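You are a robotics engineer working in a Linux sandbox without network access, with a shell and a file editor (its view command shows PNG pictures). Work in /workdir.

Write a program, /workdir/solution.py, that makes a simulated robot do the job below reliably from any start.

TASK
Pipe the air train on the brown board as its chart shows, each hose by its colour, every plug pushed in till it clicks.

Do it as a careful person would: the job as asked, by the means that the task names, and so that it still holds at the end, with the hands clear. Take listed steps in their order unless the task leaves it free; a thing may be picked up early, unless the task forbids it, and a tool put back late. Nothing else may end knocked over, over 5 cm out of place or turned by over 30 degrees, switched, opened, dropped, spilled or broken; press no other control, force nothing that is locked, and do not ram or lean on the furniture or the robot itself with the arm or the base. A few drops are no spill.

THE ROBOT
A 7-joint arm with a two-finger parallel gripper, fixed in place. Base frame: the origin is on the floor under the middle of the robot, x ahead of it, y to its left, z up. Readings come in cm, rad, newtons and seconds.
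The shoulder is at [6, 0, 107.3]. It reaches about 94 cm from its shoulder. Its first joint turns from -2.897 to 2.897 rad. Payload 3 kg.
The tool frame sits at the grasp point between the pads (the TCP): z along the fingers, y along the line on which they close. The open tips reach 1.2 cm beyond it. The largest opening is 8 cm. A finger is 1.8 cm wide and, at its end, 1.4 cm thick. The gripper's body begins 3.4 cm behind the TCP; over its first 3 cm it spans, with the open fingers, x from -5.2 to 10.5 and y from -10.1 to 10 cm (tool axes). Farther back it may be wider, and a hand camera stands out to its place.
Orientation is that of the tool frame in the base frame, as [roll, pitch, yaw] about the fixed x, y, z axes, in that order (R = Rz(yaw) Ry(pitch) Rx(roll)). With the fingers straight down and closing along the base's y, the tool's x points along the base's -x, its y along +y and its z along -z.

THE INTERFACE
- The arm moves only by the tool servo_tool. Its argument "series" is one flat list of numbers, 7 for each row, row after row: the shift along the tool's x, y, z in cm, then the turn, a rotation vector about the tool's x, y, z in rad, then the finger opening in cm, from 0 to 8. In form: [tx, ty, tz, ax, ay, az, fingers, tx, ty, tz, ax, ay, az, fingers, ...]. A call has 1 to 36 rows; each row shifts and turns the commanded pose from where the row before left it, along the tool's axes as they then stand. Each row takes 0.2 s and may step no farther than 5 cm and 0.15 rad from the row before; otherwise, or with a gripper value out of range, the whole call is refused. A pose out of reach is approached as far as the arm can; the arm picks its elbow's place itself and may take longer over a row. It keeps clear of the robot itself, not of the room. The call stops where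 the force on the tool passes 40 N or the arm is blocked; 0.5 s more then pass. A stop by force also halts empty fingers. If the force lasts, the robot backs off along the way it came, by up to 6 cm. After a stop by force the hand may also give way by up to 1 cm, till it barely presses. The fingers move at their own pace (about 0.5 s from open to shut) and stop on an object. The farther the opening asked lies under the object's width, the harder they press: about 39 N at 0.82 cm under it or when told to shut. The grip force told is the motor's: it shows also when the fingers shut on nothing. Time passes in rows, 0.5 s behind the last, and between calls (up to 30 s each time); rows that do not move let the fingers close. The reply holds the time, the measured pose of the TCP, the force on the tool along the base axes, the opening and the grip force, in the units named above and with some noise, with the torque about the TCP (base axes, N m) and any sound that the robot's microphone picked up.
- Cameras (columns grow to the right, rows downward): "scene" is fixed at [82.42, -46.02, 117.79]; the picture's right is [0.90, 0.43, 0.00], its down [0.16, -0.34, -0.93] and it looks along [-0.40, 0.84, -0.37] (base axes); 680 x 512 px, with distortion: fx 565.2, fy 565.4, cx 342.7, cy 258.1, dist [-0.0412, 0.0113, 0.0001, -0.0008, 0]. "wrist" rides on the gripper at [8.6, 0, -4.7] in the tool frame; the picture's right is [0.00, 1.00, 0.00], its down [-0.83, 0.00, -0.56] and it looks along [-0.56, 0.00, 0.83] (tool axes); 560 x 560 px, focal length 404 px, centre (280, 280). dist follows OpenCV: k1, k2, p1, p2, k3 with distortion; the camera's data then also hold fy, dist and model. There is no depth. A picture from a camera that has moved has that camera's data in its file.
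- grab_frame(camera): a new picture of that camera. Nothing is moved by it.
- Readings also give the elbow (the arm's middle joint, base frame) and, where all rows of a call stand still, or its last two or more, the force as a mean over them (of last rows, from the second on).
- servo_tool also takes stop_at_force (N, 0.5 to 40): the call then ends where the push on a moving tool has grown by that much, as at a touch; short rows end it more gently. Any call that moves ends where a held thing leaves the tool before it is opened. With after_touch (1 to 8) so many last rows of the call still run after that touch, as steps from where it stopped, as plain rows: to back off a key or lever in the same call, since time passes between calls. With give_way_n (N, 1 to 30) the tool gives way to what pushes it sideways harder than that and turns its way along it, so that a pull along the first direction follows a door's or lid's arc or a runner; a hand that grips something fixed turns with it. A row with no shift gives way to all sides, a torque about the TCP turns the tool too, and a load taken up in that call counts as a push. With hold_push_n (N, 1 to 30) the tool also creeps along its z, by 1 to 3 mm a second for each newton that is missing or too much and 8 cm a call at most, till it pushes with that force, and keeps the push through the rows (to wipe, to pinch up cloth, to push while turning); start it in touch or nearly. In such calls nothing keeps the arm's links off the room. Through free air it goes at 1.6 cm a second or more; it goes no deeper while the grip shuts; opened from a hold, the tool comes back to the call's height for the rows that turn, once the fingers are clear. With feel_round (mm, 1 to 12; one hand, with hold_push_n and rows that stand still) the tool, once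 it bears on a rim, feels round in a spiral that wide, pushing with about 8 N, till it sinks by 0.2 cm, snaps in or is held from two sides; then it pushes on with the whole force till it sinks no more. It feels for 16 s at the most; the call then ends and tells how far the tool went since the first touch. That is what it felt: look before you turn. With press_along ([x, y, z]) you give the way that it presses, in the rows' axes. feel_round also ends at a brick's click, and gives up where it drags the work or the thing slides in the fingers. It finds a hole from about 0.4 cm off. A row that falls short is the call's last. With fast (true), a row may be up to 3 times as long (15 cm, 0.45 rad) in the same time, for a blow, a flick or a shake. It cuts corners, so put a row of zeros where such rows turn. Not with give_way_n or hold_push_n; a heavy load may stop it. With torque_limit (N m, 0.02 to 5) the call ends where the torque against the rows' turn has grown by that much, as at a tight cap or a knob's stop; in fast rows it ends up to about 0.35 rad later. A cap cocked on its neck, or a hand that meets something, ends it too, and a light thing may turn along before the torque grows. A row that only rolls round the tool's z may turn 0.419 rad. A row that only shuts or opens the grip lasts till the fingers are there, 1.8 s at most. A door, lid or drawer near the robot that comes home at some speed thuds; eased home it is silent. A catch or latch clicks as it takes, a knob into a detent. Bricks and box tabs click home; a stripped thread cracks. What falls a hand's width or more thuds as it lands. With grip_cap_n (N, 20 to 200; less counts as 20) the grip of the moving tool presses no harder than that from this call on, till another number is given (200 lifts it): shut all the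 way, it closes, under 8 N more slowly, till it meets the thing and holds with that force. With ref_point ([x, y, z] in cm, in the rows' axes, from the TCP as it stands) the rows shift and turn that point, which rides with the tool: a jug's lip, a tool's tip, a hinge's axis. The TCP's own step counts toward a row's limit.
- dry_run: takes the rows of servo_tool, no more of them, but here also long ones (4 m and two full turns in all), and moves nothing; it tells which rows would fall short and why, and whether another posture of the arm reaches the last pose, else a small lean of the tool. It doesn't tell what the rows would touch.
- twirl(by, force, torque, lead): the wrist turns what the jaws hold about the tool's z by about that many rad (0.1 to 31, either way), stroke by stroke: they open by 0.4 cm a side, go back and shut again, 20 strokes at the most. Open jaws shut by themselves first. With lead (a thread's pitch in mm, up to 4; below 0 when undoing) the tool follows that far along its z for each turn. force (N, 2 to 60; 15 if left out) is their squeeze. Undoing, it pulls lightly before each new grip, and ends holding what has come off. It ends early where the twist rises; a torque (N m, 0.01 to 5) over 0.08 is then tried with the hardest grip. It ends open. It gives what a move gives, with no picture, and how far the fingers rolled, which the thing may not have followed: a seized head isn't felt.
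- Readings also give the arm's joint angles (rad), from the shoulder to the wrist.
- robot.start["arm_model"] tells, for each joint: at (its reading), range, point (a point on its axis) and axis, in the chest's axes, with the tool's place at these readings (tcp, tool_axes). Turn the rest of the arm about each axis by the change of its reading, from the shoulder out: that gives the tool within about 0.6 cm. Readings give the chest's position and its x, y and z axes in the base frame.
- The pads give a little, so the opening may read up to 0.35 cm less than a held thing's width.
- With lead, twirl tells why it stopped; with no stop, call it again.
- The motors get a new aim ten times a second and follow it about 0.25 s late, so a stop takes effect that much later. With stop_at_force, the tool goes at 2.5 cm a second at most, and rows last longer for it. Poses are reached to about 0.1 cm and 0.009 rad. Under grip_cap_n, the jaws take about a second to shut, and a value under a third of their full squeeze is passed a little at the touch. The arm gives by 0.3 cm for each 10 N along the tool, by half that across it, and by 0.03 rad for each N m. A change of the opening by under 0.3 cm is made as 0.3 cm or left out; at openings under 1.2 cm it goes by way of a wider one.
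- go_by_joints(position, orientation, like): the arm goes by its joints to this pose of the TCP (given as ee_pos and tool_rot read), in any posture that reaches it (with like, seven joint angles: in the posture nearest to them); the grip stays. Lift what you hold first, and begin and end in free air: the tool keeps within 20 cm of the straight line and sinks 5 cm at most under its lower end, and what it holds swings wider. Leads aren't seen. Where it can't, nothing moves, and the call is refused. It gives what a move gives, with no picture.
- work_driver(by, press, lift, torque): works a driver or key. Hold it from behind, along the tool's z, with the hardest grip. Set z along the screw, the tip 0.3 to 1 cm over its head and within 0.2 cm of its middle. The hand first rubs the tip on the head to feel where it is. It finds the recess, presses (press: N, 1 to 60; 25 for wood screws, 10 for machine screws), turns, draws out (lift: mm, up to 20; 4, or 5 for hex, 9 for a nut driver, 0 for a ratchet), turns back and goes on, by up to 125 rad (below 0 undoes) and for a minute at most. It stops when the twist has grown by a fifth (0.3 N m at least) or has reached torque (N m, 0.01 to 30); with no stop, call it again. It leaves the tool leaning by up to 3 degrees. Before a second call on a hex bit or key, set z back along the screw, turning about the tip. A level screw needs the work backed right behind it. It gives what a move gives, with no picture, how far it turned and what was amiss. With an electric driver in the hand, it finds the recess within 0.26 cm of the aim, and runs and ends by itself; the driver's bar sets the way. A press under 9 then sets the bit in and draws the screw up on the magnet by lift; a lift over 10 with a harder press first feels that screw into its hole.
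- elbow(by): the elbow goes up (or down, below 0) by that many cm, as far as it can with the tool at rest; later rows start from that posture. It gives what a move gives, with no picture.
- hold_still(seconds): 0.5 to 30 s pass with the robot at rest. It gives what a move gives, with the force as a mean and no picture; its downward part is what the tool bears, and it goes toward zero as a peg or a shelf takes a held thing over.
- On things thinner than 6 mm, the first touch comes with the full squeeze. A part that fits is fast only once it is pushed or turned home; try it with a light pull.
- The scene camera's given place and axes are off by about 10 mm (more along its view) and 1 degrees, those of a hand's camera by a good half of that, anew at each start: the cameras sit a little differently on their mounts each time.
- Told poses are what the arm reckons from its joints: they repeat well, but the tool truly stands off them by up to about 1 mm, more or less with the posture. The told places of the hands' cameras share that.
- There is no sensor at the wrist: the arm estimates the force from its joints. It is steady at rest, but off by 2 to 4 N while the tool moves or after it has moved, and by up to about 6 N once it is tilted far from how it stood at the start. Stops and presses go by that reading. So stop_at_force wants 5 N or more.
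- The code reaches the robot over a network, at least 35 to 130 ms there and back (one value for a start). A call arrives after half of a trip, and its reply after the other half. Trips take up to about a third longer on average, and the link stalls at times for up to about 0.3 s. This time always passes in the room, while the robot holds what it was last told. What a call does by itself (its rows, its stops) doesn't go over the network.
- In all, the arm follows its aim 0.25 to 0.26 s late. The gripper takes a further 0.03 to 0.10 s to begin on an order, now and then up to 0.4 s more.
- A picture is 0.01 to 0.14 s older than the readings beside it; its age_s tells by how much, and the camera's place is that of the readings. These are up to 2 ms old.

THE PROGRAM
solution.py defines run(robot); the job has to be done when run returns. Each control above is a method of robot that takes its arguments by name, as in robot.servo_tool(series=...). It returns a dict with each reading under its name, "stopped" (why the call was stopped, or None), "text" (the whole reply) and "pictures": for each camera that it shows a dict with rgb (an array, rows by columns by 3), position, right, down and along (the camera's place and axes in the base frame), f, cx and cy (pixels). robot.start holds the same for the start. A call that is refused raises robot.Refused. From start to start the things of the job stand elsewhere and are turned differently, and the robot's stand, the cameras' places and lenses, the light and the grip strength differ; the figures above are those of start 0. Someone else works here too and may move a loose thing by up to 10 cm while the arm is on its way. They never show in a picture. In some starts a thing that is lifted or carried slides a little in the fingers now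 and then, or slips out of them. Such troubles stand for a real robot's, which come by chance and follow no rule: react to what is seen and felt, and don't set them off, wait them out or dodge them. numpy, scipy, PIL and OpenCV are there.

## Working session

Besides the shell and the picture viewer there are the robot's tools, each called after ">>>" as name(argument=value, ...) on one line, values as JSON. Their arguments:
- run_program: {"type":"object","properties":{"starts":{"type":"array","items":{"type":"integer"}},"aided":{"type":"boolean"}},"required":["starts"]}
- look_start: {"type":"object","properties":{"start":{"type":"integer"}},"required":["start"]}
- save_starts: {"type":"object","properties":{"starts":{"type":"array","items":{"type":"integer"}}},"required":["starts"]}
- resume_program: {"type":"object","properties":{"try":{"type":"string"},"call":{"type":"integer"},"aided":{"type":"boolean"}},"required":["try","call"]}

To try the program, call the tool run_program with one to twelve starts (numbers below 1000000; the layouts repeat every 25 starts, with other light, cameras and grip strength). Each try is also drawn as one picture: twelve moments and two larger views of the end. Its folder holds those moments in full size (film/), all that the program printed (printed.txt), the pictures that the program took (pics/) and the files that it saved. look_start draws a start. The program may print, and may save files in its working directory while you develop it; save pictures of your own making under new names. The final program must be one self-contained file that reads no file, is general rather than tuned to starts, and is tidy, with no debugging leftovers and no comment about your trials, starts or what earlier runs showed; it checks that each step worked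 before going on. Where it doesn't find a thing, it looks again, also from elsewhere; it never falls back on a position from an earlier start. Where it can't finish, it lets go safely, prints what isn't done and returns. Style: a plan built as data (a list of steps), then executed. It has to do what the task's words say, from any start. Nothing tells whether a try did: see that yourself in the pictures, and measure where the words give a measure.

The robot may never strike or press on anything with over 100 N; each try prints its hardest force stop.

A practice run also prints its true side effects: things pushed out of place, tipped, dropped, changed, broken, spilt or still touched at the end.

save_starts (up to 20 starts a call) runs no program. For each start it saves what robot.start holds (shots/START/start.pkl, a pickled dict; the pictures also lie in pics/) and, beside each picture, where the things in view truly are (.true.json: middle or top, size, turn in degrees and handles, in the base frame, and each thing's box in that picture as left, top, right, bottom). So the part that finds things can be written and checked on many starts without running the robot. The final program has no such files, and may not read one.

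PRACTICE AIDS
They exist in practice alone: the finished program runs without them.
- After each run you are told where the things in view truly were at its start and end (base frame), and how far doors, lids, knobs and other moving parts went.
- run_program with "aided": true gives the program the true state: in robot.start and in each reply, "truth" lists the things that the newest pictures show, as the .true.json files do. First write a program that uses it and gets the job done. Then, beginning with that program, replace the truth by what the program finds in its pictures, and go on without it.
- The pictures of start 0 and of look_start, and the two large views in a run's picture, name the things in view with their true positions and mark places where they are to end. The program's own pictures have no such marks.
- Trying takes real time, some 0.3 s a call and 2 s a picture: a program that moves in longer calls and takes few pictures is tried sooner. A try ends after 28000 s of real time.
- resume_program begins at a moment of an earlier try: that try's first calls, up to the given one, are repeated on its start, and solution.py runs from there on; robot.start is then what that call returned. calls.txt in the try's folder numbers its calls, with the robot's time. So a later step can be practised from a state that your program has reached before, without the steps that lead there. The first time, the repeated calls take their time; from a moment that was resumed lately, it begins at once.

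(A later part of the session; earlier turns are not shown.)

```bash
cd /workdir && cat dev/src/a_base.py dev/src/b_kin.py dev/src/c_world.py
```

```text
"""Pipes the air train on the brown board: five hoses, each plug pushed in till it clicks.

Lengths are in cm, angles in rad. The board's frame has its origin on the table under FLOW IN:
s runs along the row of sockets to the right, d away from the robot, z up.
"""
import heapq
from collections import namedtuple
from contextlib import suppress
from functools import cached_property, lru_cache
from itertools import combinations, islice, permutations, product

import cv2
import numpy as np
from scipy.linalg import solveh_banded
from scipy.ndimage import map_coordinates
from scipy.optimize import least_squares
from scipy.sparse.csgraph import connected_components
from scipy.spatial import cKDTree
from scipy.spatial.transform import Rotation as Rot

UP = np.array([0.0, 0.0, 1.0])
TABLE = 74.0
CAMERA_AT = np.array([8.6, 0.0, -4.7])
CAMERA_TILT = np.radians(34.2)

Pose = namedtuple("Pose", "p R")


class Trouble(Exception):
    """A step did not work; its text says what was seen or felt."""


class NoWay(Trouble):
    """The arm can't get to a pose; it has come to no harm."""


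def unit(v):
    v = np.asarray(v, float)
    return v / (np.linalg.norm(v, axis=-1, keepdims=True) + 1e-12)


def turn(rotvec):
    return Rot.from_rotvec(rotvec).as_matrix()


def frame(z, x):
    """Axes with the given z, and x as near to the given one as can be."""
    z = unit(z)
    x = unit(x - z * np.dot(x, z))
    return np.column_stack([x, np.cross(z, x), z])


def inverse(pose):
    return Pose(-pose.R.T @ pose.p, pose.R.T)


def compose(a, b):
    return Pose(a.p + a.R @ b.p, a.R @ b.R)


def between(a, b, shift, angle):
    """Poses from behind a up to b, in even steps no longer than shift and angle."""
    w = Rot.from_matrix(a.R.T @ b.R).as_rotvec()
    n = max(1, int(np.ceil(max(np.linalg.norm(b.p - a.p) / shift, np.linalg.norm(w) / angle))))
    return [Pose(a.p + (b.p - a.p) * k / n, a.R @ turn(w * k / n)) for k in range(1, n + 1)]


def look_pose(target, direction, distance, top):
    """Tool pose whose camera looks at target along direction, the picture's top toward top."""
    R = frame(direction, np.asarray(top, float)) @ turn([0, CAMERA_TILT, 0])
    return Pose(target - distance * unit(direction) - R @ CAMERA_AT, R)


# ---------------------------------------------------------------- the arm's kinematics

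class Kinematics:
    """Postures and joint paths from the arm model that the robot tells."""

    def __init__(self, start, origin):
        model = start["arm_model"]
        chest = compose(inverse(origin), Pose(np.array(start["chest position"]), np.array(start["chest axes"]).T))
        self.rest = np.array(model["at"])
        self.low, self.high = np.array(model["range"]).T
        self.points = np.array(model["point"]) @ chest.R.T + chest.p
        self.axes = unit(model["axis"]) @ chest.R.T
        self.tcp = chest.R @ np.array(model["tcp"]) + chest.p
        self.tool = Rot.from_matrix(chest.R @ np.array(model["tool_axes"]).T).as_matrix()
        self.skew = np.array([np.cross(np.eye(3), a) for a in self.axes])
        self.shoulder, self.chest = self.points[0], chest

    def forward(self, Q):
        """For each posture: the tool's place and axes, and each joint's point and axis."""
        d = (np.atleast_2d(Q) - self.rest)[..., None, None]
        E = np.eye(3) + np.sin(d) * self.skew + (1 - np.cos(d)) * (self.skew @ self.skew)
        R, t = np.eye(3)[None], np.zeros(3)
        P, A = np.empty((2, len(E), 7, 3))
        for i in range(7):
            P[:, i], A[:, i] = R @ self.points[i] + t, R @ self.axes[i]
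            R = R @ E[:, i]
            t = P[:, i] - R @ self.points[i]
        return R @ self.tcp + t, R @ self.tool, P, A

    def margin(self, Q):
        return np.minimum(Q - self.low, self.high - Q).min(-1)

    def may_reach(self, pose, spare=0.0):
        """A quick test of whether the wrist's middle can come within the stretched arm's length."""
        flange = pose.p - 20.7 * pose.R[:, 2] - self.shoulder
        along = flange @ pose.R[:, 2]
        return np.hypot(along, np.sqrt(flange @ flange - along ** 2) - 8.8) < 71.0 - spare

    def _miss(self, Q, p, R):
        """How far the tool is off the poses (cm, rad), and how that changes with the joints."""
        p1, R1, P, A = self.forward(Q)
        error = np.c_[p1 - p, Rot.from_matrix(R1 @ np.swapaxes(R, -1, -2)).as_rotvec()]
        return error, np.concatenate([np.cross(A, p1[:, None] - P), A], 2).transpose(0, 2, 1)

    def _strain(self, Q):
        """How far each joint stands in the zone near its stops, signed."""
        return np.maximum(Q - self.high + 0.45, 0) + np.minimum(Q - self.low - 0.45, 0)

    def postures(self, pose):
        """Different postures that reach the pose, the freest first."""
        bearing = np.arctan2(*((pose.p - self.shoulder) @ self.chest.R)[1::-1])
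        seeds = [[bearing - 1.1 * side, 0.3 + 0.7 * abs(side), 1.1 * side, 2.2, wrist, 0.9, roll]
                 for side in (0, 1, -1) for wrist in (0, -2, 2) for roll in (-2.6, -0.8, 1.2)]
        Q = np.clip(seeds, self.low + 0.1, self.high - 0.1)
        weight = np.array([1, 1, 1, 30, 30, 30.0])
        for k in range(45):
            error, J = self._miss(Q, pose.p, pose.R)
            error, J, strain = error * weight, J * weight[:, None], self._strain(Q)
            ease = (4.0 if k < 38 else 0.0) * (strain != 0)
            H = J.transpose(0, 2, 1) @ J + np.eye(7) * (ease + 1.0)[:, None]
            step = -np.linalg.solve(H, (np.einsum("nij,ni->nj", J, error) + ease * strain)[..., None])[..., 0]
            step /= np.maximum(1, np.abs(step).max(1, keepdims=True) / 0.4)
            Q = np.clip(Q + step, self.low + 0.06, self.high - 0.06)
        Q = Q[np.linalg.norm(self._miss(Q, pose.p, pose.R)[0] * weight, axis=1) < 0.1]
        found = []
        for q in Q[np.argsort((self._strain(Q) ** 2).sum(1))]:
            if all(np.abs(q - other).max() > 0.6 for other in found):
                found.append(q)
        return found

    def follow(self, poses, first, last, steady):
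        """A smooth joint path between two postures that keeps to the poses as well as it can.

        Unless steady, the tool may turn freely on the way. The last posture may shift along the
        elbow's swing. Returns the path and its cost.
        """
        n = len(poses)
        p, R = np.array([x.p for x in poses]), np.array([x.R for x in poses])
        Q = first + (last - first) * np.linspace(1 / n, 1, n)[:, None]
        weight = np.tile(np.repeat([1.0, 10.0] if steady else [0.7, 1.0], 3), (n, 1))
        weight[-1] = np.repeat([20, 200], 3)
        ease, smooth = np.full((n, 1), 6.0), 12.0
        ease[-1] = 150
        for _ in range(30):
            error, J = self._miss(Q, p, R)
            error, J, strain = error * weight, J * weight[..., None], self._strain(Q)
            steps = np.diff(np.vstack([first, Q]), axis=0)
            slope = np.einsum("nij,ni->nj", J, error) + ease * strain + smooth * steps
            slope[:-1] -= smooth * steps[1:]
            stuck = ((Q <= self.low + 0.06) & (slope > 0)) | ((Q >= self.high - 0.06) & (slope < 0))
            H = J.transpose(0, 2, 1) @ J + np.eye(7) * (ease * (strain != 0) + 2 * smooth + 1e6 * stuck)[:, None]
            H[-1] -= np.eye(7) * (smooth - 0.5)
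            band = np.zeros((8, 7 * n))
            for k in range(7):
                band[k].reshape(n, 7)[:, :7 - k] = np.diagonal(H, -k, 1, 2)
            band[7, :-7] = -smooth
            step = -solveh_banded(band[:7 * n], slope.ravel(), lower=True).reshape(n, 7)
            Q = np.clip(Q + step / max(1, np.abs(step).max() / 0.3), self.low + 0.06, self.high - 0.06)
        error = self._miss(Q, p, R)[0] * weight
        steps = np.diff(np.vstack([first, Q]), axis=0)
        return Q, (error ** 2).sum() + (ease * self._strain(Q) ** 2).sum() + smooth * (steps ** 2).sum()


# ---------------------------------------------------------------- the workplace, in the board's frame

# Socket faces: place along the row, and height over the table.
SOCKETS = {name: np.array([s, 0.0, z]) for name, s, z in [
    ("FLOW IN", 0.0, 9.6), ("FLOW OUT", 3.8, 9.6), ("DRYER IN", 8.6, 11.1), ("DRYER OUT", 12.4, 11.1),
    ("TRAP IN", 17.2, 9.1), ("TRAP OUT", 21.0, 9.1), ("FOAM IN", 25.8, 11.1), ("FOAM OUT", 29.6, 11.1),
    ("METER IN", 36.3, 9.1)]}
PUMP_OUTLET = np.array([-9.0, -1.5, 6.5])

# Boxes as s, d and z ranges.
HEADS = [(s - 3.6, s + 3.6, -3.2, 1.65, z - 2.2, z)
         for s, z in [(1.9, 9.6), (10.5, 11.1), (19.1, 9.1), (27.7, 11.1), (36.3, 9.1)]]
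OPAQUE = HEADS + [(32.9, 39.7, -3.2, 1.65, 0, 7), (-10.3, -3.7, -3.8, 2.8, 0, 6), (0.4, 3.4, -2.2, 0.8, 0, 7.4)]
COLUMNS = [box for s in (10.5, 19.1, 27.7)
           for box in [(s - 1.8, s + 1.8, -2.6, 1.2, 0, 9), (s - 2.8, s + 2.8, -3.6, 2.2, 0, 1.9)]]
BOARD = (-11.5, 41.0, -5.5, 4.5, 0, 1.2)
CHART_STAND = (-18.0, 46.0, 7.0, 35.0, 0, 27.0)
TABLE_TOP = (-42.0, 76.0, -20.5, 30.0, -5.0, 0.0)
SOLIDS = np.array(OPAQUE + COLUMNS + [BOARD, CHART_STAND, (-99, 150, -20.5, 99, -20, 0)], float)

# A plug along its axis, from the tip: brass pin, eight-sided body, conical sleeve.
PIN_END, BODY_END, SLEEVE_END = 1.4, 3.75, 4.8
PIN_RADIUS, BODY_RADIUS, HOSE_RADIUS = 0.275, 0.775, 0.32
HOSE_LENGTH = 37


class Plug(namedtuple("Plug", "tip axis")):
    """A plug's tip, and the way that it points."""

    def at(self, back):
        return self.tip - np.multiply.outer(back, self.axis)

    def moved(self, pose):
        return Plug(pose.p + pose.R @ self.tip, pose.R @ self.axis)


def heading(yaw):
    """The level direction that is turned left by yaw from straight away from the robot."""
    return np.array([-np.sin(yaw), np.cos(yaw), 0.0])


def gap(points, boxes):
    """Distance of each point from the nearest box; below zero inside one."""
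    boxes = np.reshape(boxes, (-1, 3, 2))
    out = np.abs(points[..., None, :] - boxes.mean(2)) - np.ptp(boxes, axis=2) / 2
    return (np.linalg.norm(np.maximum(out, 0), axis=-1) + np.minimum(out.max(-1), 0)).min(-1)


def lattice(box, step):
    """Points that fill a box, no farther apart than step."""
    sides = [np.linspace(a, b, int(np.ceil((b - a) / step)) + 1) for a, b in np.reshape(box, (3, 2))]
    return np.stack(np.meshgrid(*sides, indexing="ij"), -1).reshape(-1, 3)


def shell(box, step):
    points = lattice(box, step)
    return points[gap(points, box) > -1e-6]


def finger_boxes(opening):
    """The two fingers in the tool's axes."""
    return [(-0.9, 0.9, *sorted([side * opening / 2, side * (opening / 2 + thick)]), z0, z1)
            for side in (-1, 1) for thick, z0, z1 in [(1.4, -0.6, 1.2), (2.0, -1.5, -0.6), (2.55, -3.4, -1.5)]]


# The gripper's body, and the camera on its stalk.
PALM_BOXES = [(-2.0, 2.0, -10.1, 10.1, -7.0, -3.4), (-3.1, 3.1, -10.1, 10.1, -10.0, -7.0),
              (-5.2, -2.7, -1.6, 1.6, -8.3, -4.6), (3.0, 7.2, -1.0, 1.0, -9.5, -7.5),
              (7.2, 9.8, -1.5, 1.5, -7.8, -4.9), (9.8, 10.5, -1.5, 1.5, -7.5, -6.0)]
PALM = np.vstack([shell(box, 1.6) for box in PALM_BOXES])


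@lru_cache
def finger_points(opening):
    return np.vstack([shell(box, 0.9) for box in finger_boxes(opening)])
```

```bash
cd /workdir && cat dev/src/d_view.py dev/src/e_plugs.py
```

```text
# ---------------------------------------------------------------- pictures

# Hue and its leeway in degrees, least saturation, and the mix of R, G, B that is zero on grey.
PAINTS = {"red": (1, 9, 0.36, (1, -0.5, -0.5)), "yellow": (43, 10, 0.45, (0.5, 0.5, -1)),
          "green": (131, 20, 0.30, (-0.5, 1, -0.5)), "blue": (224, 10, 0.42, (-0.5, -0.5, 1))}
BRASS = "yellow"


def ramp(x, at, width):
    return np.clip((x - at) / width + 0.5, 0, 1)


def sample(image, uv):
    return map_coordinates(image, [uv[..., 1], uv[..., 0]], order=1, mode="nearest")


def white_of(rgb):
    """The colour that grey things have in this picture."""
    pixels = rgb[::4, ::4].reshape(-1, 3).astype(float)
    top = pixels.max(1)
    grey = pixels[(np.ptp(pixels, axis=1) < 0.25 * top) & (top > 60) & (top < 240)]
    return np.median(grey / grey.mean(1, keepdims=True), 0) * np.median(grey)


def told_pose(picture):
    axes = np.column_stack([picture[k] for k in ("right", "down", "along")])
    return Pose(np.array(picture["position"], float), Rot.from_matrix(axes).as_matrix())


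class View:
    """A picture of the hand camera, with the camera's true pose and the tool's."""

    def __init__(self, picture, camera, tool, opening):
        self.rgb, self.camera, self.tool, self.opening = picture["rgb"], camera, tool, opening
        self.focal, self.centre = picture["f"], np.array([picture["cx"], picture["cy"]]) - 0.5
        self._paint, self._chroma, self._thickness, self._foreign = {}, {}, {}, {}

    def project(self, points):
        """Pixels and depths."""
        local = (points - self.camera.p) @ self.camera.R
        depth = np.maximum(local[..., 2], 0.01)
        return self.centre + self.focal * local[..., :2] / depth[..., None], depth

    def rays(self, uv):
        return np.concatenate([(uv - self.centre) / self.focal, np.ones_like(uv[..., :1])], -1) @ self.camera.R.T

    @cached_property
    def balanced(self):
        return cv2.GaussianBlur(self.rgb.astype(np.float32), (0, 0), 0.7) / white_of(self.rgb).astype(np.float32)

    @cached_property
    def hsv(self):
        return cv2.split(cv2.cvtColor(self.balanced, cv2.COLOR_RGB2HSV))

    @cached_property
    def horizon(self):
        """For every fourth pixel, the depth at which a finger or a unit blocks the sight."""
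        rows, columns = self.rgb.shape[:2]
        rays = self.rays(np.stack(np.meshgrid(np.arange(0, columns, 4), np.arange(0, rows, 4)), -1) + 1.5)
        nearest = np.full(rays.shape[:2], np.inf)
        for boxes, pose in [(OPAQUE, Pose(np.zeros(3), np.eye(3))), (finger_boxes(self.opening), self.tool)]:
            eye, slopes = (self.camera.p - pose.p) @ pose.R, 1 / (rays @ pose.R + 1e-9)
            for box in np.reshape(boxes, (-1, 3, 2)):
                a, b = (box[:, 0] - eye) * slopes, (box[:, 1] - eye) * slopes
                enter, leave = np.minimum(a, b).max(-1), np.maximum(a, b).min(-1)
                nearest = np.where((enter < leave) & (enter > 0), np.minimum(nearest, enter), nearest)
        return nearest

    def sight(self, points):
        """Pixels and depths of the points, and whether each is in plain view."""
        uv, depth = self.project(points)
        inside = (uv > 1).all(-1) & (uv < np.array(self.rgb.shape[1::-1]) - 2).all(-1) & (depth > 2)
        cell = (uv * inside[..., None] / 4).astype(int)
        return uv, depth, inside & (depth < self.horizon[cell[..., 1], cell[..., 0]] + 0.5)

    def paint(self, colour):
        """How surely each pixel has that colour, from 0 to 1."""
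        if colour not in self._paint:
            hue, saturation, value = self.hsv
            if colour == "black":
                self._paint[colour] = ramp(-value, -0.52, 0.16) * ramp(-saturation * value, -0.11, 0.06)
            else:
                middle, leeway, least, _ = PAINTS[colour]
                off = np.abs((hue - middle + 180) % 360 - 180)
                self._paint[colour] = ramp(-off, -leeway, 6) * ramp(saturation, least, 0.2) * ramp(value, 0.08, 0.06)
        return self._paint[colour]

    def chroma(self, colour):
        """A picture that steps down evenly across the outline of a thing of that colour."""
        if colour not in self._chroma:
            mix = PAINTS[colour][3] if colour in PAINTS else (-0.25, -0.25, -0.25)
            self._chroma[colour] = self.balanced @ np.array(mix, np.float32)
        return self._chroma[colour]

    def thickness(self, colour):
        """Each pixel's distance from the outline of that colour's patches; below zero outside them."""
        if colour not in self._thickness:
            mask = (self.paint(colour) > 0.4).astype(np.uint8)
            inside, outside = (cv2.distanceTransform(part, cv2.DIST_L2, 5) for part in (mask, 1 - mask))
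            self._thickness[colour] = inside - np.minimum(outside, 999) + 1 - mask
        return self._thickness[colour]

    def foreign(self, colour):
        """How surely a hose of another colour covers each pixel."""
        if colour not in self._foreign:
            others = np.max([self.paint(other) for other in [*PAINTS, "black"] if other != colour], axis=0)
            self._foreign[colour] = cv2.dilate(others, np.ones((3, 3)))
        return self._foreign[colour]


# ---------------------------------------------------------------- finding the board

def find_rings(view):
    """Pixel centres of the sockets: brass rings round a dark hole, on a white face."""
    image = view.balanced
    warmth = (image[..., 0] - image[..., 2]) / (image[..., 0] + image[..., 2] + 0.14)
    mask = ((warmth > 0.16) & (image.mean(2) > 0.28)).astype(np.uint8)
    outlines, family = cv2.findContours(mask, cv2.RETR_CCOMP, cv2.CHAIN_APPROX_NONE)
    angles, radii = np.linspace(0, 2 * np.pi, 48, endpoint=False), np.linspace(0, 1.5, 61)
    blue, centres = np.ascontiguousarray(image[..., 2]), []
    for outline, (_, _, child, parent) in zip(outlines, family[0] if outlines else []):
        if parent >= 0 or child < 0 or not 20 < len(outline) < 300:
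            continue
        centre, (a, b), slant = cv2.fitEllipse(outline)
        if min(a, b) < 0.3 * max(a, b) or abs(cv2.contourArea(outline) / (np.pi * a * b / 4) - 1) > 0.12:
            continue
        spokes = np.c_[a / 2 * np.cos(angles), b / 2 * np.sin(angles)] @ turn(UP * np.radians(slant))[:2, :2].T
        light = sample(blue, centre + spokes[:, None] * radii[:, None])
        white, brass = np.median(light[:, 54:58]), np.median(light[:, 33:37])
        if np.median(light[:, :8]) > 0.6 * white or white < 1.4 * brass:
            continue
        half = (white + brass) / 2
        step = 35 + np.argmax(light[:, 35:] > half, axis=1)
        k = np.flatnonzero(step > 35)
        if len(k) >= 44:
            before, after = light[k, step[k] - 1], light[k, step[k]]
            rim = centre + spokes[k] * (radii[step[k] - 1] + 0.025 * (half - before) / (after - before))[:, None]
            centres.append(cv2.fitEllipse(rim.astype(np.float32))[0])
    return np.reshape(centres, (-1, 2))


def guess_board(view, shoulder):
    """The board's pose from one picture of most of its sockets, or None."""
    row, rings = np.array(list(SOCKETS.values())), find_rings(view)
    if len(rings) < 6:
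        return None
    rays, eye = view.rays(rings), view.camera.p
    spots = eye[:2] + rays[:, None, :2] * ((TABLE + row[:, 2] - eye[2]) / rays[:, None, 2])[..., None]
    best, pose = 5.5, None
    for (i, j), (a, b) in product(permutations(range(len(rings)), 2), combinations(range(len(row)), 2)):
        along = (spots[j, b] - spots[i, a]) / (row[b, 0] - row[a, 0])
        scale, first = np.linalg.norm(along), spots[i, a] - along * row[a, 0]
        if abs(scale - 1) > 0.07 or (first - shoulder[:2]) @ [-along[1], along[0]] < 0:
            continue
        misses = np.linalg.norm(spots - (first + row[:, :1] * along), axis=2).min(1)
        votes = np.exp(-(misses / 0.3) ** 2).sum()
        if votes > best:
            middle = row[:, 0].mean() * (along - unit(along))
            best, pose = votes, Pose(np.r_[first + middle, TABLE], frame(UP, np.r_[along, 0]))
    return pose


def match_rings(view, leeway):
    """The sockets that the view shows, and the pixel of each."""
    row, rings = np.array(list(SOCKETS.values())), find_rings(view)
    misses = np.linalg.norm(np.cross(row - view.camera.p, unit(view.rays(rings))[:, None]), axis=2)
    near = misses.min(1) < leeway
    return row[misses.argmin(1)[near]], rings[near]


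def calibrate(views):
    """Corrections to the camera's mount and to the board's pose, from the sockets in several views."""
    seen = [(view, *match_rings(view, 1.8)) for view in views]

    def misses(x):
        out = [x[:3] / 0.6 * 0.3, x[3:6] / 0.012 * 0.3, x[8:9] / 0.5 * 0.3]
        for view, sockets, pixels in seen:
            camera = compose(view.camera, Pose(x[:3], turn(x[3:6])))
            local = (sockets @ turn(UP * x[9]).T + x[6:9] - camera.p) @ camera.R
            out.append((view.centre + view.focal * local[:, :2] / local[:, 2:] - pixels).ravel())
        return np.concatenate(out)

    fit = least_squares(misses, np.zeros(10), loss="soft_l1", f_scale=0.5)
    if sum(len(pixels) for _, _, pixels in seen) < 25 or np.median(np.abs(fit.fun)) > 1.5:
        raise Trouble("the sockets in the pictures don't agree")
    return Pose(fit.x[:3], turn(fit.x[3:6])), Pose(fit.x[6:9], turn(UP * fit.x[9]))


# ---------------------------------------------------------------- finding plugs and hoses

def stencil(backs, sides):
    return np.array([(back, side) for back in backs for side in sides], float)


# Spots on and round a plug's picture (back from the tip, sideways), and what they should show.
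LOOKS = [("brass", True, 0.2, stencil([0.2, 0.6, 1.0], [0])),
         ("either", False, 0.15, np.r_[stencil([0.3, 0.8], [-0.6, 0.6]), stencil([-0.55], [-0.2, 0.2])]),
         ("own", True, 0.35, stencil([1.7, 2.3, 2.9, 3.5], [-0.52, 0, 0.52])),
         ("own", False, 0.15, np.r_[stencil([1.9, 2.6, 3.3], [-1.1, 1.1]), stencil([4.35, 5.0], [-0.8, 0.8])]),
         ("own", True, 0.15, stencil([4.2, 4.8, 5.5, 6.2], [0]))]


def sphere(count):
    z = np.linspace(-1, 1, count + 2)[1:-1]
    angle = np.arange(count) * np.pi * (3 - np.sqrt(5))
    return np.c_[np.sqrt(1 - z * z) * np.cos(angle), np.sqrt(1 - z * z) * np.sin(angle), z]


def likeness(views, colour, tips, axes):
    """How much each of these places looks like a plug of that colour, from 0 to 1."""
    tips, axes = np.atleast_2d(tips, axes)
    total = np.zeros(len(tips))
    for kind, present, weight, spots in LOOKS:
        agree, seen = np.full(len(tips), 0.05), np.full(len(tips), 0.1)
        for view in views:
            sideways = unit(np.cross(axes, tips - view.camera.p))
            uv, _, clear = view.sight(tips[:, None] - spots[:, :1] * axes[:, None] + spots[:, 1:] * sideways[:, None])
            wanted = {"brass": [BRASS], "own": [colour], "either": [BRASS, colour]}[kind]
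            shown = np.max([sample(view.paint(c), uv) for c in wanted], axis=0)
            agree += (clear * (shown if present else 1 - shown)).mean(1)
            seen += clear.mean(1)
        total += weight * np.log(0.05 + 0.95 * agree / seen)
    return np.exp(total)


def carve(views, colour, box, least, step=0.35):
    """Points of the box at which all views that see them show the colour, and how thick it is there."""
    points = lattice(box, step)
    thick, seen = np.zeros((2, len(points)))
    for view in views:
        uv, depth, clear = view.sight(points)
        here = sample(view.thickness(colour), uv) * depth / view.focal
        keep = ~clear | (here > least)
        points, thick, seen = points[keep], (thick + clear * np.minimum(here, 0.8))[keep], (seen + clear)[keep]
    keep = (seen >= min(2, len(views))) & (gap(points, OPAQUE) > 0)
    return points[keep], (thick / np.maximum(seen, 1))[keep]


def peaks(points, values, apart, most):
    """The points of highest value that lie no closer together than apart."""
    points, out = points[np.argsort(-values)], []
    while len(points) and len(out) < most:
        out.append(points[0])
        points = points[np.linalg.norm(points - points[0], axis=1) > apart]
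    return np.reshape(out, (-1, 3))


def outline(plug, view):
    """Points on the plug's outline in this view, their outward directions, and which are brass."""
    sideways = unit(np.cross(plug.axis, plug.at(2.4) - view.camera.p))
    nearer = np.cross(plug.axis, sideways)
    rows = []
    for side in (-1, 1):
        rows += [(back, side * PIN_RADIUS, 0, side, True) for back in np.linspace(0.25, 1.0, 5)]
        rows += [(back, side * BODY_RADIUS, 0, side, False) for back in np.linspace(1.6, 3.5, 11)]
        rows += [(back, side * (0.505 - 0.125 * (back - BODY_END)), 0, side, False) for back in (4.1, 4.3, 4.5)]
        rows += [(0, side * w, 0.2, 0, True) for w in (0.03, 0.08, 0.13)]
        rows += [(PIN_END, side * w, 0.72, 0, False) for w in (0.42, 0.5, 0.58)]
    back, lateral, rim, side, brass = np.array(rows).T
    facing = np.sign((view.camera.p - plug.at(back)) @ plug.axis)
    bulge = -facing * np.sqrt(np.maximum(rim ** 2 - lateral ** 2, 0))
    points = plug.at(back) + lateral[:, None] * sideways + bulge[:, None] * nearer
    return points, side[:, None] * sideways + (side == 0)[:, None] * plug.axis, brass > 0


def edges_near(plug, view, colour, reach):
    """Where the picture's edges lie next to the plug's outline: pixels, normals and their weights."""
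    points, outward, brass = outline(plug, view)
    uv, depth, clear = view.sight(points)
    normals = unit(view.project(points + 0.1 * outward)[0] - uv)
    span = max(2.0, reach * view.focal / depth.mean())
    offsets = np.arange(-span - 1, span + 1.1, 0.5)
    lines = uv[:, None] + normals[:, None] * offsets[:, None]
    level = np.where(brass[:, None], sample(view.chroma(BRASS), lines), sample(view.chroma(colour), lines))
    inside = np.where(brass, sample(view.paint(BRASS), uv - normals * min(span, 4)),
                      sample(view.paint(colour), uv - normals * min(span, 4)))
    fall = level[:, :-2] - level[:, 2:]
    k, line = 1 + fall[:, 1:-1].argmax(1), np.arange(len(uv))
    before, top, after = fall[line, k - 1], fall[line, k], fall[line, k + 1]
    shift = offsets[k + 1] + 0.25 * np.clip((before - after) / np.minimum(before - 2 * top + after, -1e-6), -1, 1)
    weight = clear * (top >= np.maximum(before, after)) * ramp(top, 0.035, 0.05) * (0.4 + 0.6 * inside)
    return uv + normals * shift[:, None], normals, weight


def fit_plug(views, colour, plug, prior=lambda plug: []):
    """The plug moved till its outline lies on the edges in the views, and the share of it that does."""
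    for reach in (0.3, 0.2, 0.1, 0.05):
        edges = [edges_near(plug, view, colour, reach) for view in views]
        start, across = plug, frame(plug.axis, np.roll(plug.axis, 1) * [1, -1, 1] + 0.01)[:, :2]

        def shifted(x):
            axis = unit(start.axis + across @ x[3:])
            return Plug(start.at(2.4) + x[:3] + 2.4 * axis, axis)

        def misses(x):
            moved = shifted(x)
            return np.concatenate([weight * ((view.project(outline(moved, view)[0])[0] - uv) * normals).sum(1)
                                   for view, (uv, normals, weight) in zip(views, edges)] + [prior(moved), x * 1.5])

        fit = least_squares(misses, np.zeros(5), loss="cauchy", f_scale=0.5 + 3 * reach, max_nfev=8)
        plug = shifted(fit.x)
    weights = np.concatenate([weight for _, _, weight in edges])
    return plug, np.mean((weights > 0.25) & (np.abs(fit.fun[:len(weights)]) < weights))


def best_near(views, colour, plug, spread):
    """The most plug-like place round the given one, by a random search that narrows."""
    random = np.random.default_rng(0)
    middle, axis = plug.at(2.4), plug.axis
    for scale in spread * 0.65 ** np.arange(5):
        axes = np.vstack([axis, unit(axis + random.normal(0, 0.4 * scale, (120, 3)))])
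        middles = np.vstack([middle, middle + random.normal(0, scale, (120, 3))])
        top = np.argsort(-likeness(views, colour, middles + 2.4 * axes, axes))[:6]
        middle, axis = middles[top].mean(0), unit(axes[top].mean(0))
    return Plug(middle + 2.4 * axis, axis)


def find_plugs(views, colour, box):
    """The loose plugs of that colour whose bodies lie in the box, the clearest first."""
    points, thick = carve(views, colour, box, 0.3)
    for view in views:
        uv, depth, clear = view.sight(points)
        to_brass = cv2.distanceTransform((view.paint(BRASS) < 0.5).astype(np.uint8), cv2.DIST_L2, 3)
        thick = thick - 0.2 * (clear & (sample(to_brass, uv) * depth / view.focal > 2.2))
    axes = np.repeat(sphere(150), 3, axis=0)
    guesses = []
    for middle in peaks(points, thick, 0.9, 40):
        tips = middle + np.tile([2.0, 2.6, 3.2], 150)[:, None] * axes
        score = likeness(views, colour, tips, axes)
        guesses.append((score.max(), Plug(tips[score.argmax()], axes[score.argmax()])))
    found = []
    for score, plug in sorted(guesses, key=lambda g: -g[0])[:10]:
        if score > 0.4 and all(np.linalg.norm(plug.at(2.6) - other.at(2.6)) > 1.1 for _, other in found):
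            plug = fit_plug(views, colour, best_near(views, colour, plug, 0.4))[0]
            found.append((likeness(views, colour, *plug)[0], plug))
    plugs = []
    for score, plug in sorted(found, key=lambda f: -f[0]):
        if score > 0.68 and all(np.linalg.norm(plug.at(2.6) - other.at(2.6)) > 1.35 for other in plugs):
            plugs.append(plug)
    return plugs


def misfit(views, colour, points):
    """How badly each point fits the middle line of a hose of that colour, from 0 to 1."""
    total, seen = np.full(points.shape[:-1], 0.14), np.full(points.shape[:-1], 0.3)
    for view in views:
        uv, depth, clear = view.sight(points)
        thick = (sample(view.thickness(colour), uv) - 0.5) * depth / view.focal
        off = np.maximum(np.maximum(HOSE_RADIUS - thick, thick - 0.9), 0)
        weight = clear * (1 - 0.8 * sample(view.foreign(colour), uv))
        total += weight * off ** 2 / (off ** 2 + 0.3 ** 2)
        seen += weight
    return total / seen


BENDS = np.array([(size * np.cos(angle), size * np.sin(angle))
                  for size, count in [(0, 1), (0.1, 6), (0.22, 10), (0.38, 14), (0.58, 18)]
                  for angle in np.linspace(0, 2 * np.pi, count, endpoint=False)])


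def trace(views, colour, start, direction):
    """The hose's middle line from start on, a point for each cm, by a search that keeps its best tries."""
    lines = start + lattice((-0.15, 0.15) * 3, 0.15)[:, None]
    ways, costs = np.tile(direction, (len(lines), 1)), np.zeros(len(lines))
    least, best = 0.0, start[None]
    while lines.shape[1] <= HOSE_LENGTH and costs.min() < least + 4:
        across = unit(np.cross(ways, [0.01, 0.02, 1.0]))
        onward = unit(ways[:, None] + BENDS @ np.stack([across, np.cross(ways, across)], 1))
        points = lines[:, -1:] + onward
        sunk = np.maximum(0.25 - gap(points, OPAQUE + [BOARD, TABLE_TOP]), 0)
        total = costs[:, None] + misfit(views, colour, points) + misfit(views, colour, points - onward / 2) - 0.9
        total += 0.9 * (BENDS ** 2).sum(1) + 3 * sunk + 0.03 * np.clip(points[..., 2], 0, 1.2)
        i, j = np.unravel_index(np.argsort(total, axis=None)[:1500], total.shape)
        unlike = np.sort(np.unique(np.round(np.c_[points[i, j], onward[i, j]] / 0.2), axis=0, return_index=True)[1])
        i, j = i[unlike[:120]], j[unlike[:120]]
        lines, ways, costs = np.concatenate([lines[i], points[i, j][:, None]], 1), onward[i, j], total[i, j]
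        if costs[0] < least:
            least, best = costs[0], lines[0]
    return best


class End(namedtuple("End", "plug line")):
    """A loose plug (None where it doesn't show), and the hose's middle line from there on."""

    @property
    def balls(self):
        """Points along plug and hose, each with its radius."""
        rows = [(*point, HOSE_RADIUS) for point in self.line]
        for back, radius in [(0.3, 0.3), (1.9, 0.75), (2.6, 0.75), (3.3, 0.75), (4.2, 0.45)] if self.plug else []:
            rows.append((*self.plug.at(back), radius))
        return np.array(rows)

    @property
    def side(self):
        """1 if the hose curls to the left of the way that the lying plug points, else -1."""
        steps = np.diff(self.line[:28], axis=0)
        return -1 if np.cross(steps[:-1], steps[1:])[:, 2].sum() > 0 else 1

    def moved(self, pose):
        return End(self.plug and self.plug.moved(pose), pose.p + self.line @ pose.R.T)


def find_line(views, colour, box):
    """The longest stretch of a hose of that colour that shows in the box."""
    points, _ = carve(views, colour, box, 0.12, 0.4)
    points = points[gap(points, OPAQUE + COLUMNS + [BOARD, CHART_STAND]) > 1.5]
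    if colour == "black":
        inland = (points[:, 0] > TABLE_TOP[0] + 3) & (points[:, 1] > TABLE_TOP[2] + 2)
        points = points[inland & (np.linalg.norm(points - PUMP_OUTLET, axis=1) < HOSE_LENGTH - 5)]
    ways, lines = sphere(200), [points[:0]]
    for seed in peaks(points, -misfit(views, colour, points), 5.0, 3):
        way = ways[misfit(views, colour, seed + np.multiply.outer([-2, -1, 1, 2], ways)).sum(0).argmin()]
        lines.append(np.vstack([trace(views, colour, seed, -way)[::-1], trace(views, colour, seed, way)[1:]]))
    return max(lines, key=lambda line: (misfit(views, colour, line) < 0.3).sum())


def find_ends(views, colour, box, solids, most):
    """The loose ends of that colour's hose in the box; failing that, a stretch of it without a plug."""
    ends = []
    for plug in find_plugs(views, colour, box):
        if len(ends) == most or gap(plug.at(2.6), solids) < 0.2:
            continue
        if ends:
            apart = np.linalg.norm(ends[0].line - plug.at(SLEEVE_END), axis=1)
            if apart[-3:].min() > 2 if len(apart) > HOSE_LENGTH - 2 else apart.min() < 1:
                continue
        line = trace(views, colour, plug.at(SLEEVE_END), -plug.axis)
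        ends += [End(plug, line)] if len(line) > 8 else []
    if not ends and len(line := find_line(views, colour, box)) > 12:
        ends.append(End(None, line))
    return ends


def hidden_by(views, colour, ends):
    """About how many cm of a hose the one of that colour covers in the views."""
    points, hidden, seen = ends[0].balls[:, :3], 0.0, 0.1
    for view in views:
        uv, _, clear = view.sight(points)
        hidden, seen = hidden + clear * sample(view.paint(colour), uv), seen + clear
    return (hidden / seen).sum()
```

```bash
cd /workdir && cat dev/src/f_arm.py dev/src/g_grasp.py dev/src/h_job.py
```

```text
# ---------------------------------------------------------------- moving

SAME = Pose(np.zeros(3), np.eye(3))


def placed(points, p, R):
    """Points given in the tool's axes, for one pose or for many."""
    return np.asarray(p)[..., None, :] + points @ np.swapaxes(R, -1, -2)


class Arm:
    """The robot, with all poses in one working frame: first its base's, then the board's."""

    def __init__(self, robot):
        self.robot, self.reading = robot, robot.start
        self.mount, self.camera_offsets = SAME, []
        self.opening = 8.0
        self.arches = {}
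        self.work_in(SAME)

    def work_in(self, origin):
        self.origin, self.kinematics = origin, Kinematics(self.robot.start, origin)
        self.solids = np.array([(-150, 150, -150, 150, 0, TABLE + 12)]) if origin is SAME else SOLIDS

    @property
    def pose(self):
        told = Pose(np.array(self.reading["ee_pos"]), Rot.from_euler("xyz", self.reading["tool_rot"]).as_matrix())
        return compose(inverse(self.origin), told)

    @property
    def joints(self):
        return np.array(self.reading["joint angles"])

    @property
    def width(self):
        return self.reading["opening"]

    def heard(self, sound):
        return any(line.startswith("heard") and sound in line for line in self.reading["text"].splitlines())

    def servo(self, rows, **options):
        """Runs rows of shifts and turns; true if nothing stopped them."""
        for first in range(0, len(rows), 36):
            series = [float(x) for row in rows[first:first + 36] for x in (*row, self.opening)]
            self.reading = self.robot.servo_tool(series=series, **options)
            if self.reading["stopped"]:
                return False
        return True

    def line(self, poses, step=2.0, **options):
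        """Moves the tool straight from pose to pose; true if nothing stopped it."""
        rows, at = [], self.pose
        for goal in poses:
            for pose in between(at, goal, step, 0.1):
                shift = compose(inverse(at), pose)
                rows.append([*shift.p, *Rot.from_matrix(shift.R).as_rotvec()])
                at = pose
        return self.servo(rows, **options)

    def grip(self, opening):
        if opening != self.opening:
            self.opening = opening
            self.servo([np.zeros(6)])

    def view(self):
        self.reading = self.robot.hold_still(seconds=0.6)
        picture = self.robot.grab_frame(camera="wrist")["pictures"]["wrist"]
        told = compose(inverse(self.origin), told_pose(picture))
        self.camera_offsets.append(compose(inverse(told), self.pose))
        offset = Pose(np.median([x.p for x in self.camera_offsets], 0),
                      Rot.from_matrix([x.R for x in self.camera_offsets]).mean().as_matrix())
        return View(picture, compose(told, self.mount), compose(told, offset), self.width)

    def link_room(self, Q):
        """For each posture, how far the wrist, forearm and elbow keep from the workplace."""
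        p, R, P, _ = self.kinematics.forward(Q)
        balls = np.stack([p - 13.5 * R[..., 2], P[:, 6], P[:, 5], (P[:, 5] + P[:, 3]) / 2, P[:, 3]], 1)
        return (gap(balls, self.solids) - [5.5, 6.5, 7.0, 7.0, 8.5]).min(1)

    def path_room(self, Q, load, arches):
        """For each posture, how far the whole arm and its load keep from the workplace and the arches."""
        p, R, _, _ = self.kinematics.forward(Q)
        wrist = lattice((-5, 5, -5, 5, -25, -12), 6.0)
        hand = placed(np.vstack([PALM[::3], finger_points(self.width)[::3], wrist, load]), p, R)
        return np.minimum(gap(hand, np.vstack([self.solids, *arches])).min(1), self.link_room(Q))

    def postures(self, pose):
        """The postures for a pose that keep clear of the joints' stops and of the workplace."""
        if not self.kinematics.may_reach(pose):
            return []
        return [q for q in self.kinematics.postures(pose) if self.kinematics.margin(q) > 0.12 and self.link_room(q) > 0.5]

    def paths(self, first, keys, lasts, steady=True):
        """Joint paths through the key poses with their costs, the cheapest first."""
        poses = [pose for a, b in zip(keys, keys[1:]) for pose in between(a, b, 4.0, 0.2)]
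        found = []
        for last in lasts:
            count = max(1, int(np.abs(last - first).max() / 0.25 / len(poses)))
            fine = [x for a, b in zip([keys[0]] + poses, poses) for x in between(a, b, 4.0 / count, 0.2 / count)]
            found.append(self.kinematics.follow(fine, first, last, steady))
        return sorted(found, key=lambda path: path[1])

    def detours(self, goal):
        """Ways to the goal: straight, then ever farther round by the front and over the top."""
        start = self.pose
        yield []
        if self.solids is SOLIDS:
            for front, height in [(-13, 14), (-17, 22), (99, 24), (-22, 34), (99, 44)]:
                yield [Pose(np.array([x.p[0], min(x.p[1], front), max(x.p[2], height)]), x.R) for x in (start, goal)]

    def travel(self, goal, ways=None, postures=None, load=np.zeros((0, 3)), arch=None):
        """Goes to the goal by the joints, on the first way that is clear of all but the named hose's arch."""
        lasts = postures or self.postures(goal)
        arches = [box for colour, box in self.arches.items() if arch not in (colour, "any")]
        for way in ways or self.detours(goal):
            for Q, cost in self.paths(self.joints, [self.pose, *way, goal], lasts[:6], steady=bool(ways)):
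                Q = np.vstack([self.joints, Q])
                room = self.path_room(Q, load, arches)
                along = np.r_[0, np.cumsum(np.linalg.norm(np.diff(self.kinematics.forward(Q)[0], axis=0), axis=1))]
                needed = np.minimum(2.0, np.minimum(room[0] + 0.1 * along, room[-1] + 0.1 * (along[-1] - along)) - 0.3)
                if cost < 400 and (room >= needed).all() and self._follow(Q, goal):
                    return
        raise NoWay("the arm finds no clear way to its next pose")

    def _follow(self, Q, goal):
        """Runs a joint path in a few straight pieces; false if the robot refused the first."""
        p, R, _, _ = self.kinematics.forward(Q)
        corners = np.array([[0, -10, -4], [0, 10, -4], [10, 0, -5], [0, 0, 2.0]])
        planned, i = placed(corners, p, R), 0
        while i < len(Q) - 1:
            j = i + 1
            while j + 1 < len(Q) and np.abs(Q[j + 1] - Q[i]).max() < 1.5:
                straight = placed(corners, *self.kinematics.forward(np.linspace(Q[i], Q[j + 1], j + 2 - i))[:2])
                if np.linalg.norm(straight - planned[i:j + 2], axis=2).max() > 1.5:
                    break
                j += 1
            pose = compose(self.origin, goal if j == len(Q) - 1 else Pose(p[j], R[j]))
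            try:
                self.reading = self.robot.go_by_joints(
                    position=pose.p.tolist(), orientation=Rot.from_matrix(pose.R).as_euler("xyz").tolist(),
                    like=Q[j].tolist())
            except self.robot.Refused as refusal:
                if i == 0:
                    return False
                raise NoWay(f"a move was refused ({refusal})")
            if self.reading["stopped"]:
                raise Trouble(f"a move ended early ({self.reading['stopped']})")
            i = j
        return True


# ---------------------------------------------------------------- grasps

# A plug is gripped slantwise, so that the same grip serves on the table and over a socket.
GRIP_BACK, GRIP_DEPTH, SLANT = 3.35, 0.85, np.radians(45)
HELD = Plug(np.array([GRIP_BACK - GRIP_DEPTH, 0, GRIP_BACK + GRIP_DEPTH]) / np.sqrt(2), unit([1, 0, 1]))
# With one plug upright, the hose stands as an arch and its other plug hangs this far aside and lower.
HANG_ASIDE, HANG_LOWER = 5.8, 6.5
SLOTS = [(left[1] + right[0]) / 2 for left, right in zip(HEADS, HEADS[1:])]


class Grasp(namedtuple("Grasp", "pose way opening")):
    """Where the hand shuts, along which way it comes, and how far it is open till then."""

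    @property
    def before(self):
        return Pose(self.pose.p - 6 * self.way, self.pose.R)

    def room(self, solids):
        """How far the hand keeps from the solids while it comes in; the fingertips may skim them."""
        p = self.pose.p - np.multiply.outer([0, 3, 6], self.way)
        fingers, palm = placed(finger_points(self.opening), p[:2], self.pose.R), placed(PALM, p, self.pose.R)
        if fingers[..., 2].min() < 0.03:
            return -1.0
        return min(gap(fingers + 0.6 * UP * (fingers[..., 2:] < 1), solids).min() + 0.4, gap(palm, solids).min())

    def clutter(self, balls):
        """How deep, in all, the fingers would dig into these balls or pinch them; the palm counts less."""
        local = (balls[:, :3] - self.pose.p) @ self.pose.R + np.multiply.outer([0, 1, 2, 4], self.way @ self.pose.R)[:, None]
        jaws = [(-0.9, 0.9, -self.opening / 2, self.opening / 2, -3.4, 1.2), *finger_boxes(self.opening)]
        return sum(weight * np.maximum(balls[:, 3] + 0.1 - gap(local, boxes).min(0), 0).sum()
                   for boxes, weight in [(jaws, 1.0), (PALM_BOXES, 0.1)])


def grasp_at(point, axis, way, slant, depth, opening, camera=1):
    """The hand comes along way, leans by slant toward axis, and closes across both."""
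    way = unit(way - axis * (way @ axis))
    R = frame(np.sin(slant) * axis + np.cos(slant) * way, camera * (np.cos(slant) * axis - np.sin(slant) * way))
    pose = Pose(point - depth * way, R)
    lowest = placed(finger_points(opening), *pose)[:, 2].min()
    return Grasp(Pose(pose.p + UP * np.clip(0.06 - lowest, 0, 0.3), R), way, opening)


def plug_grasp(plug, way, slant=SLANT, opening=3.4):
    return grasp_at(plug.at(GRIP_BACK), plug.axis, way, slant, GRIP_DEPTH, opening)


def skewed(plug, way, degrees):
    """The plug as jaws that are turned about way will straighten it."""
    axis = turn(way * np.radians(degrees)) @ plug.axis
    return Plug(plug.at(GRIP_BACK) + GRIP_BACK * axis, axis)


def apart_from(balls, middle, axis):
    """The balls that aren't on the stretch of hose or plug through middle."""
    along = (balls[:, :3] - middle) @ axis
    aside = np.linalg.norm(balls[:, :3] - middle - np.outer(along, axis), axis=1)
    return balls[aside > 0.7 + 0.15 * np.abs(along)]


def ways_onto(axis):
    """Directions from which a hand might come onto something with this axis, each with a cost."""
    usual = -UP if abs(axis[2]) < 0.75 else heading(0)
    usual = unit(usual - axis * (usual @ axis))
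    return [(turn(axis * np.radians(roll)) @ usual, abs(roll) / 20)
            for roll in (0, 6, -6, 12, -12, 20, -20, 30, -30, 40, -40, 55, -55, 70, -70, 90, -90)]


def upright(held, yaw, tip):
    """The tool pose that holds the plug tip down at that place, the hand facing along the heading."""
    R = frame(-UP, -heading(yaw)) @ frame(held.axis, np.array([1.0, 0, -1])).T
    return Pose(tip - R @ held.tip, R)


def hanging_place(socket, yaw, side):
    """Where the other plug's middle comes to hang, side being 1 for the hand's right."""
    return SOCKETS[socket] + side * HANG_ASIDE * heading(yaw - np.pi / 2) + (1 - HANG_LOWER) * UP


def hanging_cost(socket, other, yaw, side):
    """How awkward it is to leave the hose's other end hanging there."""
    s, d, _ = hanging_place(socket, yaw, side)
    cost = 3.0 * (side * (SOCKETS[other][0] - SOCKETS[socket][0]) < 0) - 0.2 * (SOCKETS[socket][2] - 11.1)
    if s < HEADS[-1][1] + 1:
        pressed = max(0.0, d + 4.4)
        resting = SOCKETS[socket][0] + side * 4.6
        slot = any(min(s, resting) - 1 < x < max(s, resting) + 1 for x in SLOTS) or s < HEADS[0][0]
        cost += pressed * (2.0 if slot else 0.4)
    return cost


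def lies_flat(ends):
    """Whether the hose lies on the table, as far as it isn't held up by an end that is fast."""
    line = ends[0].line[:20]
    return all(end.line[:, 2].min() > -1 for end in ends) and line[:, 2].max() < 3.2 and gap(line, BOARD).min() > 0.1


def sliding(pivot, angle, shift):
    """The level motion that turns by angle about pivot, then shifts."""
    spin = turn(UP * angle)
    return Pose(pivot + shift - spin @ pivot, spin)


# ---------------------------------------------------------------- what is known of the job, and looking

# What the chart shows. The black hose's other end is fixed to the pump.
CHART = {"red": ("FLOW OUT", "FOAM IN"), "yellow": ("FOAM OUT", "TRAP IN"), "green": ("TRAP OUT", "METER IN"),
         "blue": ("DRYER OUT", "FLOW IN"), "black": ("DRYER IN",)}

# Views as (turned left, sloping down) in degrees, the best first.
FROM_ABOVE = [(0, 68), (-35, 58), (35, 58), (20, 80), (-20, 80), (60, 60), (-60, 60), (0, 50), (-25, 42), (25, 42)]
FROM_FRONT = [(0, 25), (-28, 25), (28, 25), (-14, 40), (14, 40), (0, 50), (-40, 40), (40, 40)]
STATIONS = [np.array([s, d, 0.0]) for s, d in [(-22, -9), (5, -11), (30, -11), (55, -4)]]


def seat(socket):
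    return Plug(SOCKETS[socket] - PIN_END * UP, -UP)


def balls_of(ends):
    return np.vstack([np.zeros((0, 4))] + [end.balls for end in ends])


class Watcher:
    """Finds the board and the hoses, and keeps track of which plugs are in."""

    def __init__(self, robot):
        self.arm = Arm(robot)
        self.seated = set()
        self.ends = {colour: [] for colour in CHART}
        self.hanging = {}
        self.under = set()

    def free_sockets(self, colour):
        return [socket for socket in CHART[colour] if socket not in self.seated]

    def anchor(self, colour):
        """Where one end of the hose is fast, or None."""
        fast = [SOCKETS[socket] for socket in CHART[colour] if socket in self.seated]
        return PUMP_OUTLET if colour == "black" else fast[0] if fast else None

    def obstacles(self):
        """The workplace with the plugs that stand in it."""
        standing = [(s - r, s + r, -r, r, z, z + height) for s, _, z in map(SOCKETS.get, self.seated)
                    for r, height in [(0.8, 2.4), (0.45, 3.4), (0.05, 8.0)]]
        return np.vstack([SOLIDS, *standing])

    def look_from(self, pose):
        """A view from that pose, or None where the hand has no room or the arm can't get there."""
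        arm = self.arm
        if gap(placed(np.vstack([PALM, finger_points(8)]), *pose), np.vstack([arm.solids, *arm.arches.values()])).min() < 1.5:
            return None
        try:
            arm.travel(pose)
        except NoWay:
            return None
        return arm.view()

    def look_round(self, target, angles, distance, count=3):
        self.arm.grip(8.0)
        views = []
        for yaw, slope in np.radians(angles):
            direction = np.cos(slope) * heading(yaw) - np.sin(slope) * UP
            poses = (look_pose(target, direction, distance * farther, -heading(yaw)) for farther in (1, 1.25))
            views += islice(filter(None, map(self.look_from, poses)), 1)
            if len(views) == count:
                break
        return views

    def find_board(self):
        """Finds the row of sockets, and from it the board's frame."""
        arm = self.arm
        arm.work_in(SAME)
        scene, shoulder = told_pose(arm.robot.start["pictures"]["scene"]), arm.kinematics.shoulder
        aim = scene.p + scene.R[:, 2] * (TABLE + 6 - scene.p[2]) / scene.R[2, 2]
        bearing = np.arctan2(*(aim - shoulder)[1::-1])
        for reach, swing in product((57, 45, 68), (0, -0.4, 0.4, -0.8, 0.8, -1.3, 1.3, -1.8, 1.8)):
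            out = heading(bearing + swing - np.pi / 2)
            view = self.look_from(look_pose(np.r_[shoulder[:2], TABLE + 10] + reach * out, 0.35 * out - UP, 38, -out))
            if board := view and guess_board(view, shoulder):
                return arm.work_in(board)
        raise Trouble("the board's sockets are not to be seen")

    def measure_board(self):
        """Refines the board's frame, and finds how the hand camera sits on its mount."""
        arm, views = self.arm, []
        arm.mount = SAME
        for s, yaw, slope, distance in [(18, 0, 75, 36), (6, -50, 62, 26), (12, 60, 75, 31), (30, 50, 62, 26),
                                        (24, -60, 75, 31), (28, 0, 42, 24), (18, 0, 50, 32), (7, 0, 42, 24)]:
            views += self.look_round(np.array([s, 0, 10.0]), [(yaw, slope)], distance)
        arm.mount, correction = calibrate(views)
        arm.work_in(compose(arm.origin, correction))

    def sight(self, colour, views, box):
        """Notes the hose's loose ends, if the views show any of it in the box."""
        ends = find_ends(views, colour, box, self.obstacles(), len(self.free_sockets(colour)))
        anchor = self.anchor(colour)
        if ends and not ends[0].plug and anchor is not None:
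            first, last = np.linalg.norm(ends[0].line[[0, -1], :2] - anchor[:2], axis=1)
            ends = [End(None, ends[0].line[::1 if first > last else -1])]
        self.ends[colour] = ends or self.ends[colour]
        return ends

    def find_hoses(self):
        """Notes where each hose lies, and which lies under which."""
        views = [view for station in STATIONS for view in self.look_round(station, FROM_ABOVE, 38, 2)]
        found = [colour for colour in CHART if self.sight(colour, views, (*TABLE_TOP[:3], 22, 0.3, 2.4))]
        hidden = {(a, b): hidden_by(views, b, self.ends[a]) for a, b in permutations(found, 2) if b != "black"}
        self.under = {(a, b) for a, b in hidden if hidden[a, b] > hidden.get((b, a), 9) + 0.3}

    def order(self):
        """The colours as listed, but a hose that lies on another before that one."""
        left, order = list(CHART), []
        while left:
            order.append(min(left, key=lambda colour: any((colour, other) in self.under for other in left)))
            left.remove(order[-1])
        return order

    def locate(self, colour):
        """Looks for the hose's loose ends, first where they were, then everywhere. Returns the views."""
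        if colour in self.hanging:
            s, _, z = self.hanging[colour]
            views = self.look_round(np.array([s, -3.5, z + 2]), FROM_FRONT, 23)
            self.confirm(colour, views)
            if any(end.plug for end in self.sight(colour, views, (s - 8, s + 8, -11, 3, 1, 15))):
                return views
        anchor = self.anchor(colour)
        targets = [self.middle(colour)] if self.ends[colour] else [] if anchor is None else [anchor]
        targets += sorted(STATIONS, key=lambda station: np.linalg.norm(station - (targets + STATIONS)[0]))
        for target in targets:
            for _ in range(3):
                views = self.look_round(target, FROM_ABOVE, 33)
                box = (target[0] - 24, target[0] + 24, TABLE_TOP[2] - 2, target[1] + 22, 0.3, 16)
                ends = self.sight(colour, views, box)
                if not ends or np.linalg.norm(self.middle(colour) - target) < (9 if ends[0].plug else 3):
                    break
                target = self.middle(colour)
            if ends:
                for other in CHART:
                    if other != colour and (np.linalg.norm(balls_of(self.ends[other])[:, :3] - target, axis=1) < 16).any():
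                        self.sight(other, views, (*box[:5], 2.7))
                return views
        raise Trouble(f"the {colour} hose is not to be seen")

    def middle(self, colour):
        """The middle of the loose part of a hose, as last seen."""
        points = np.vstack([End(end.plug, end.line[:16 if end.plug else None]).balls[:, :3] for end in self.ends[colour]])
        return np.clip((points.min(0) + points.max(0)) / 2, (TABLE_TOP[0], TABLE_TOP[2], 0), (TABLE_TOP[1], 15, 10))

    def stands(self, colour, socket, views):
        """Whether the views show a plug of that colour fully home in the socket; None if they don't show the place."""
        views = [view for view in views if view.sight(seat(socket).at(np.array([1.8, 4.5])))[2].all()]
        if len(views) < 2:
            return None
        plug, _ = fit_plug(views, colour, seat(socket))
        return likeness(views, colour, *plug)[0] > 0.5 and np.linalg.norm(plug.at(2.4) - seat(socket).at(2.4)) < 0.35

    def confirm(self, colour, views):
        """Checks that the hose's plugs which have clicked still stand in their sockets."""
        for socket in self.seated & set(CHART[colour]):
            if self.stands(colour, socket, views) in (None, True):
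                continue
            self.seated.discard(socket)
            self.hanging.pop(colour, None)
            self.ends[colour] = [End(None, SOCKETS[socket][None])]
            raise Trouble(f"the {colour} plug doesn't stand in {socket}")
```

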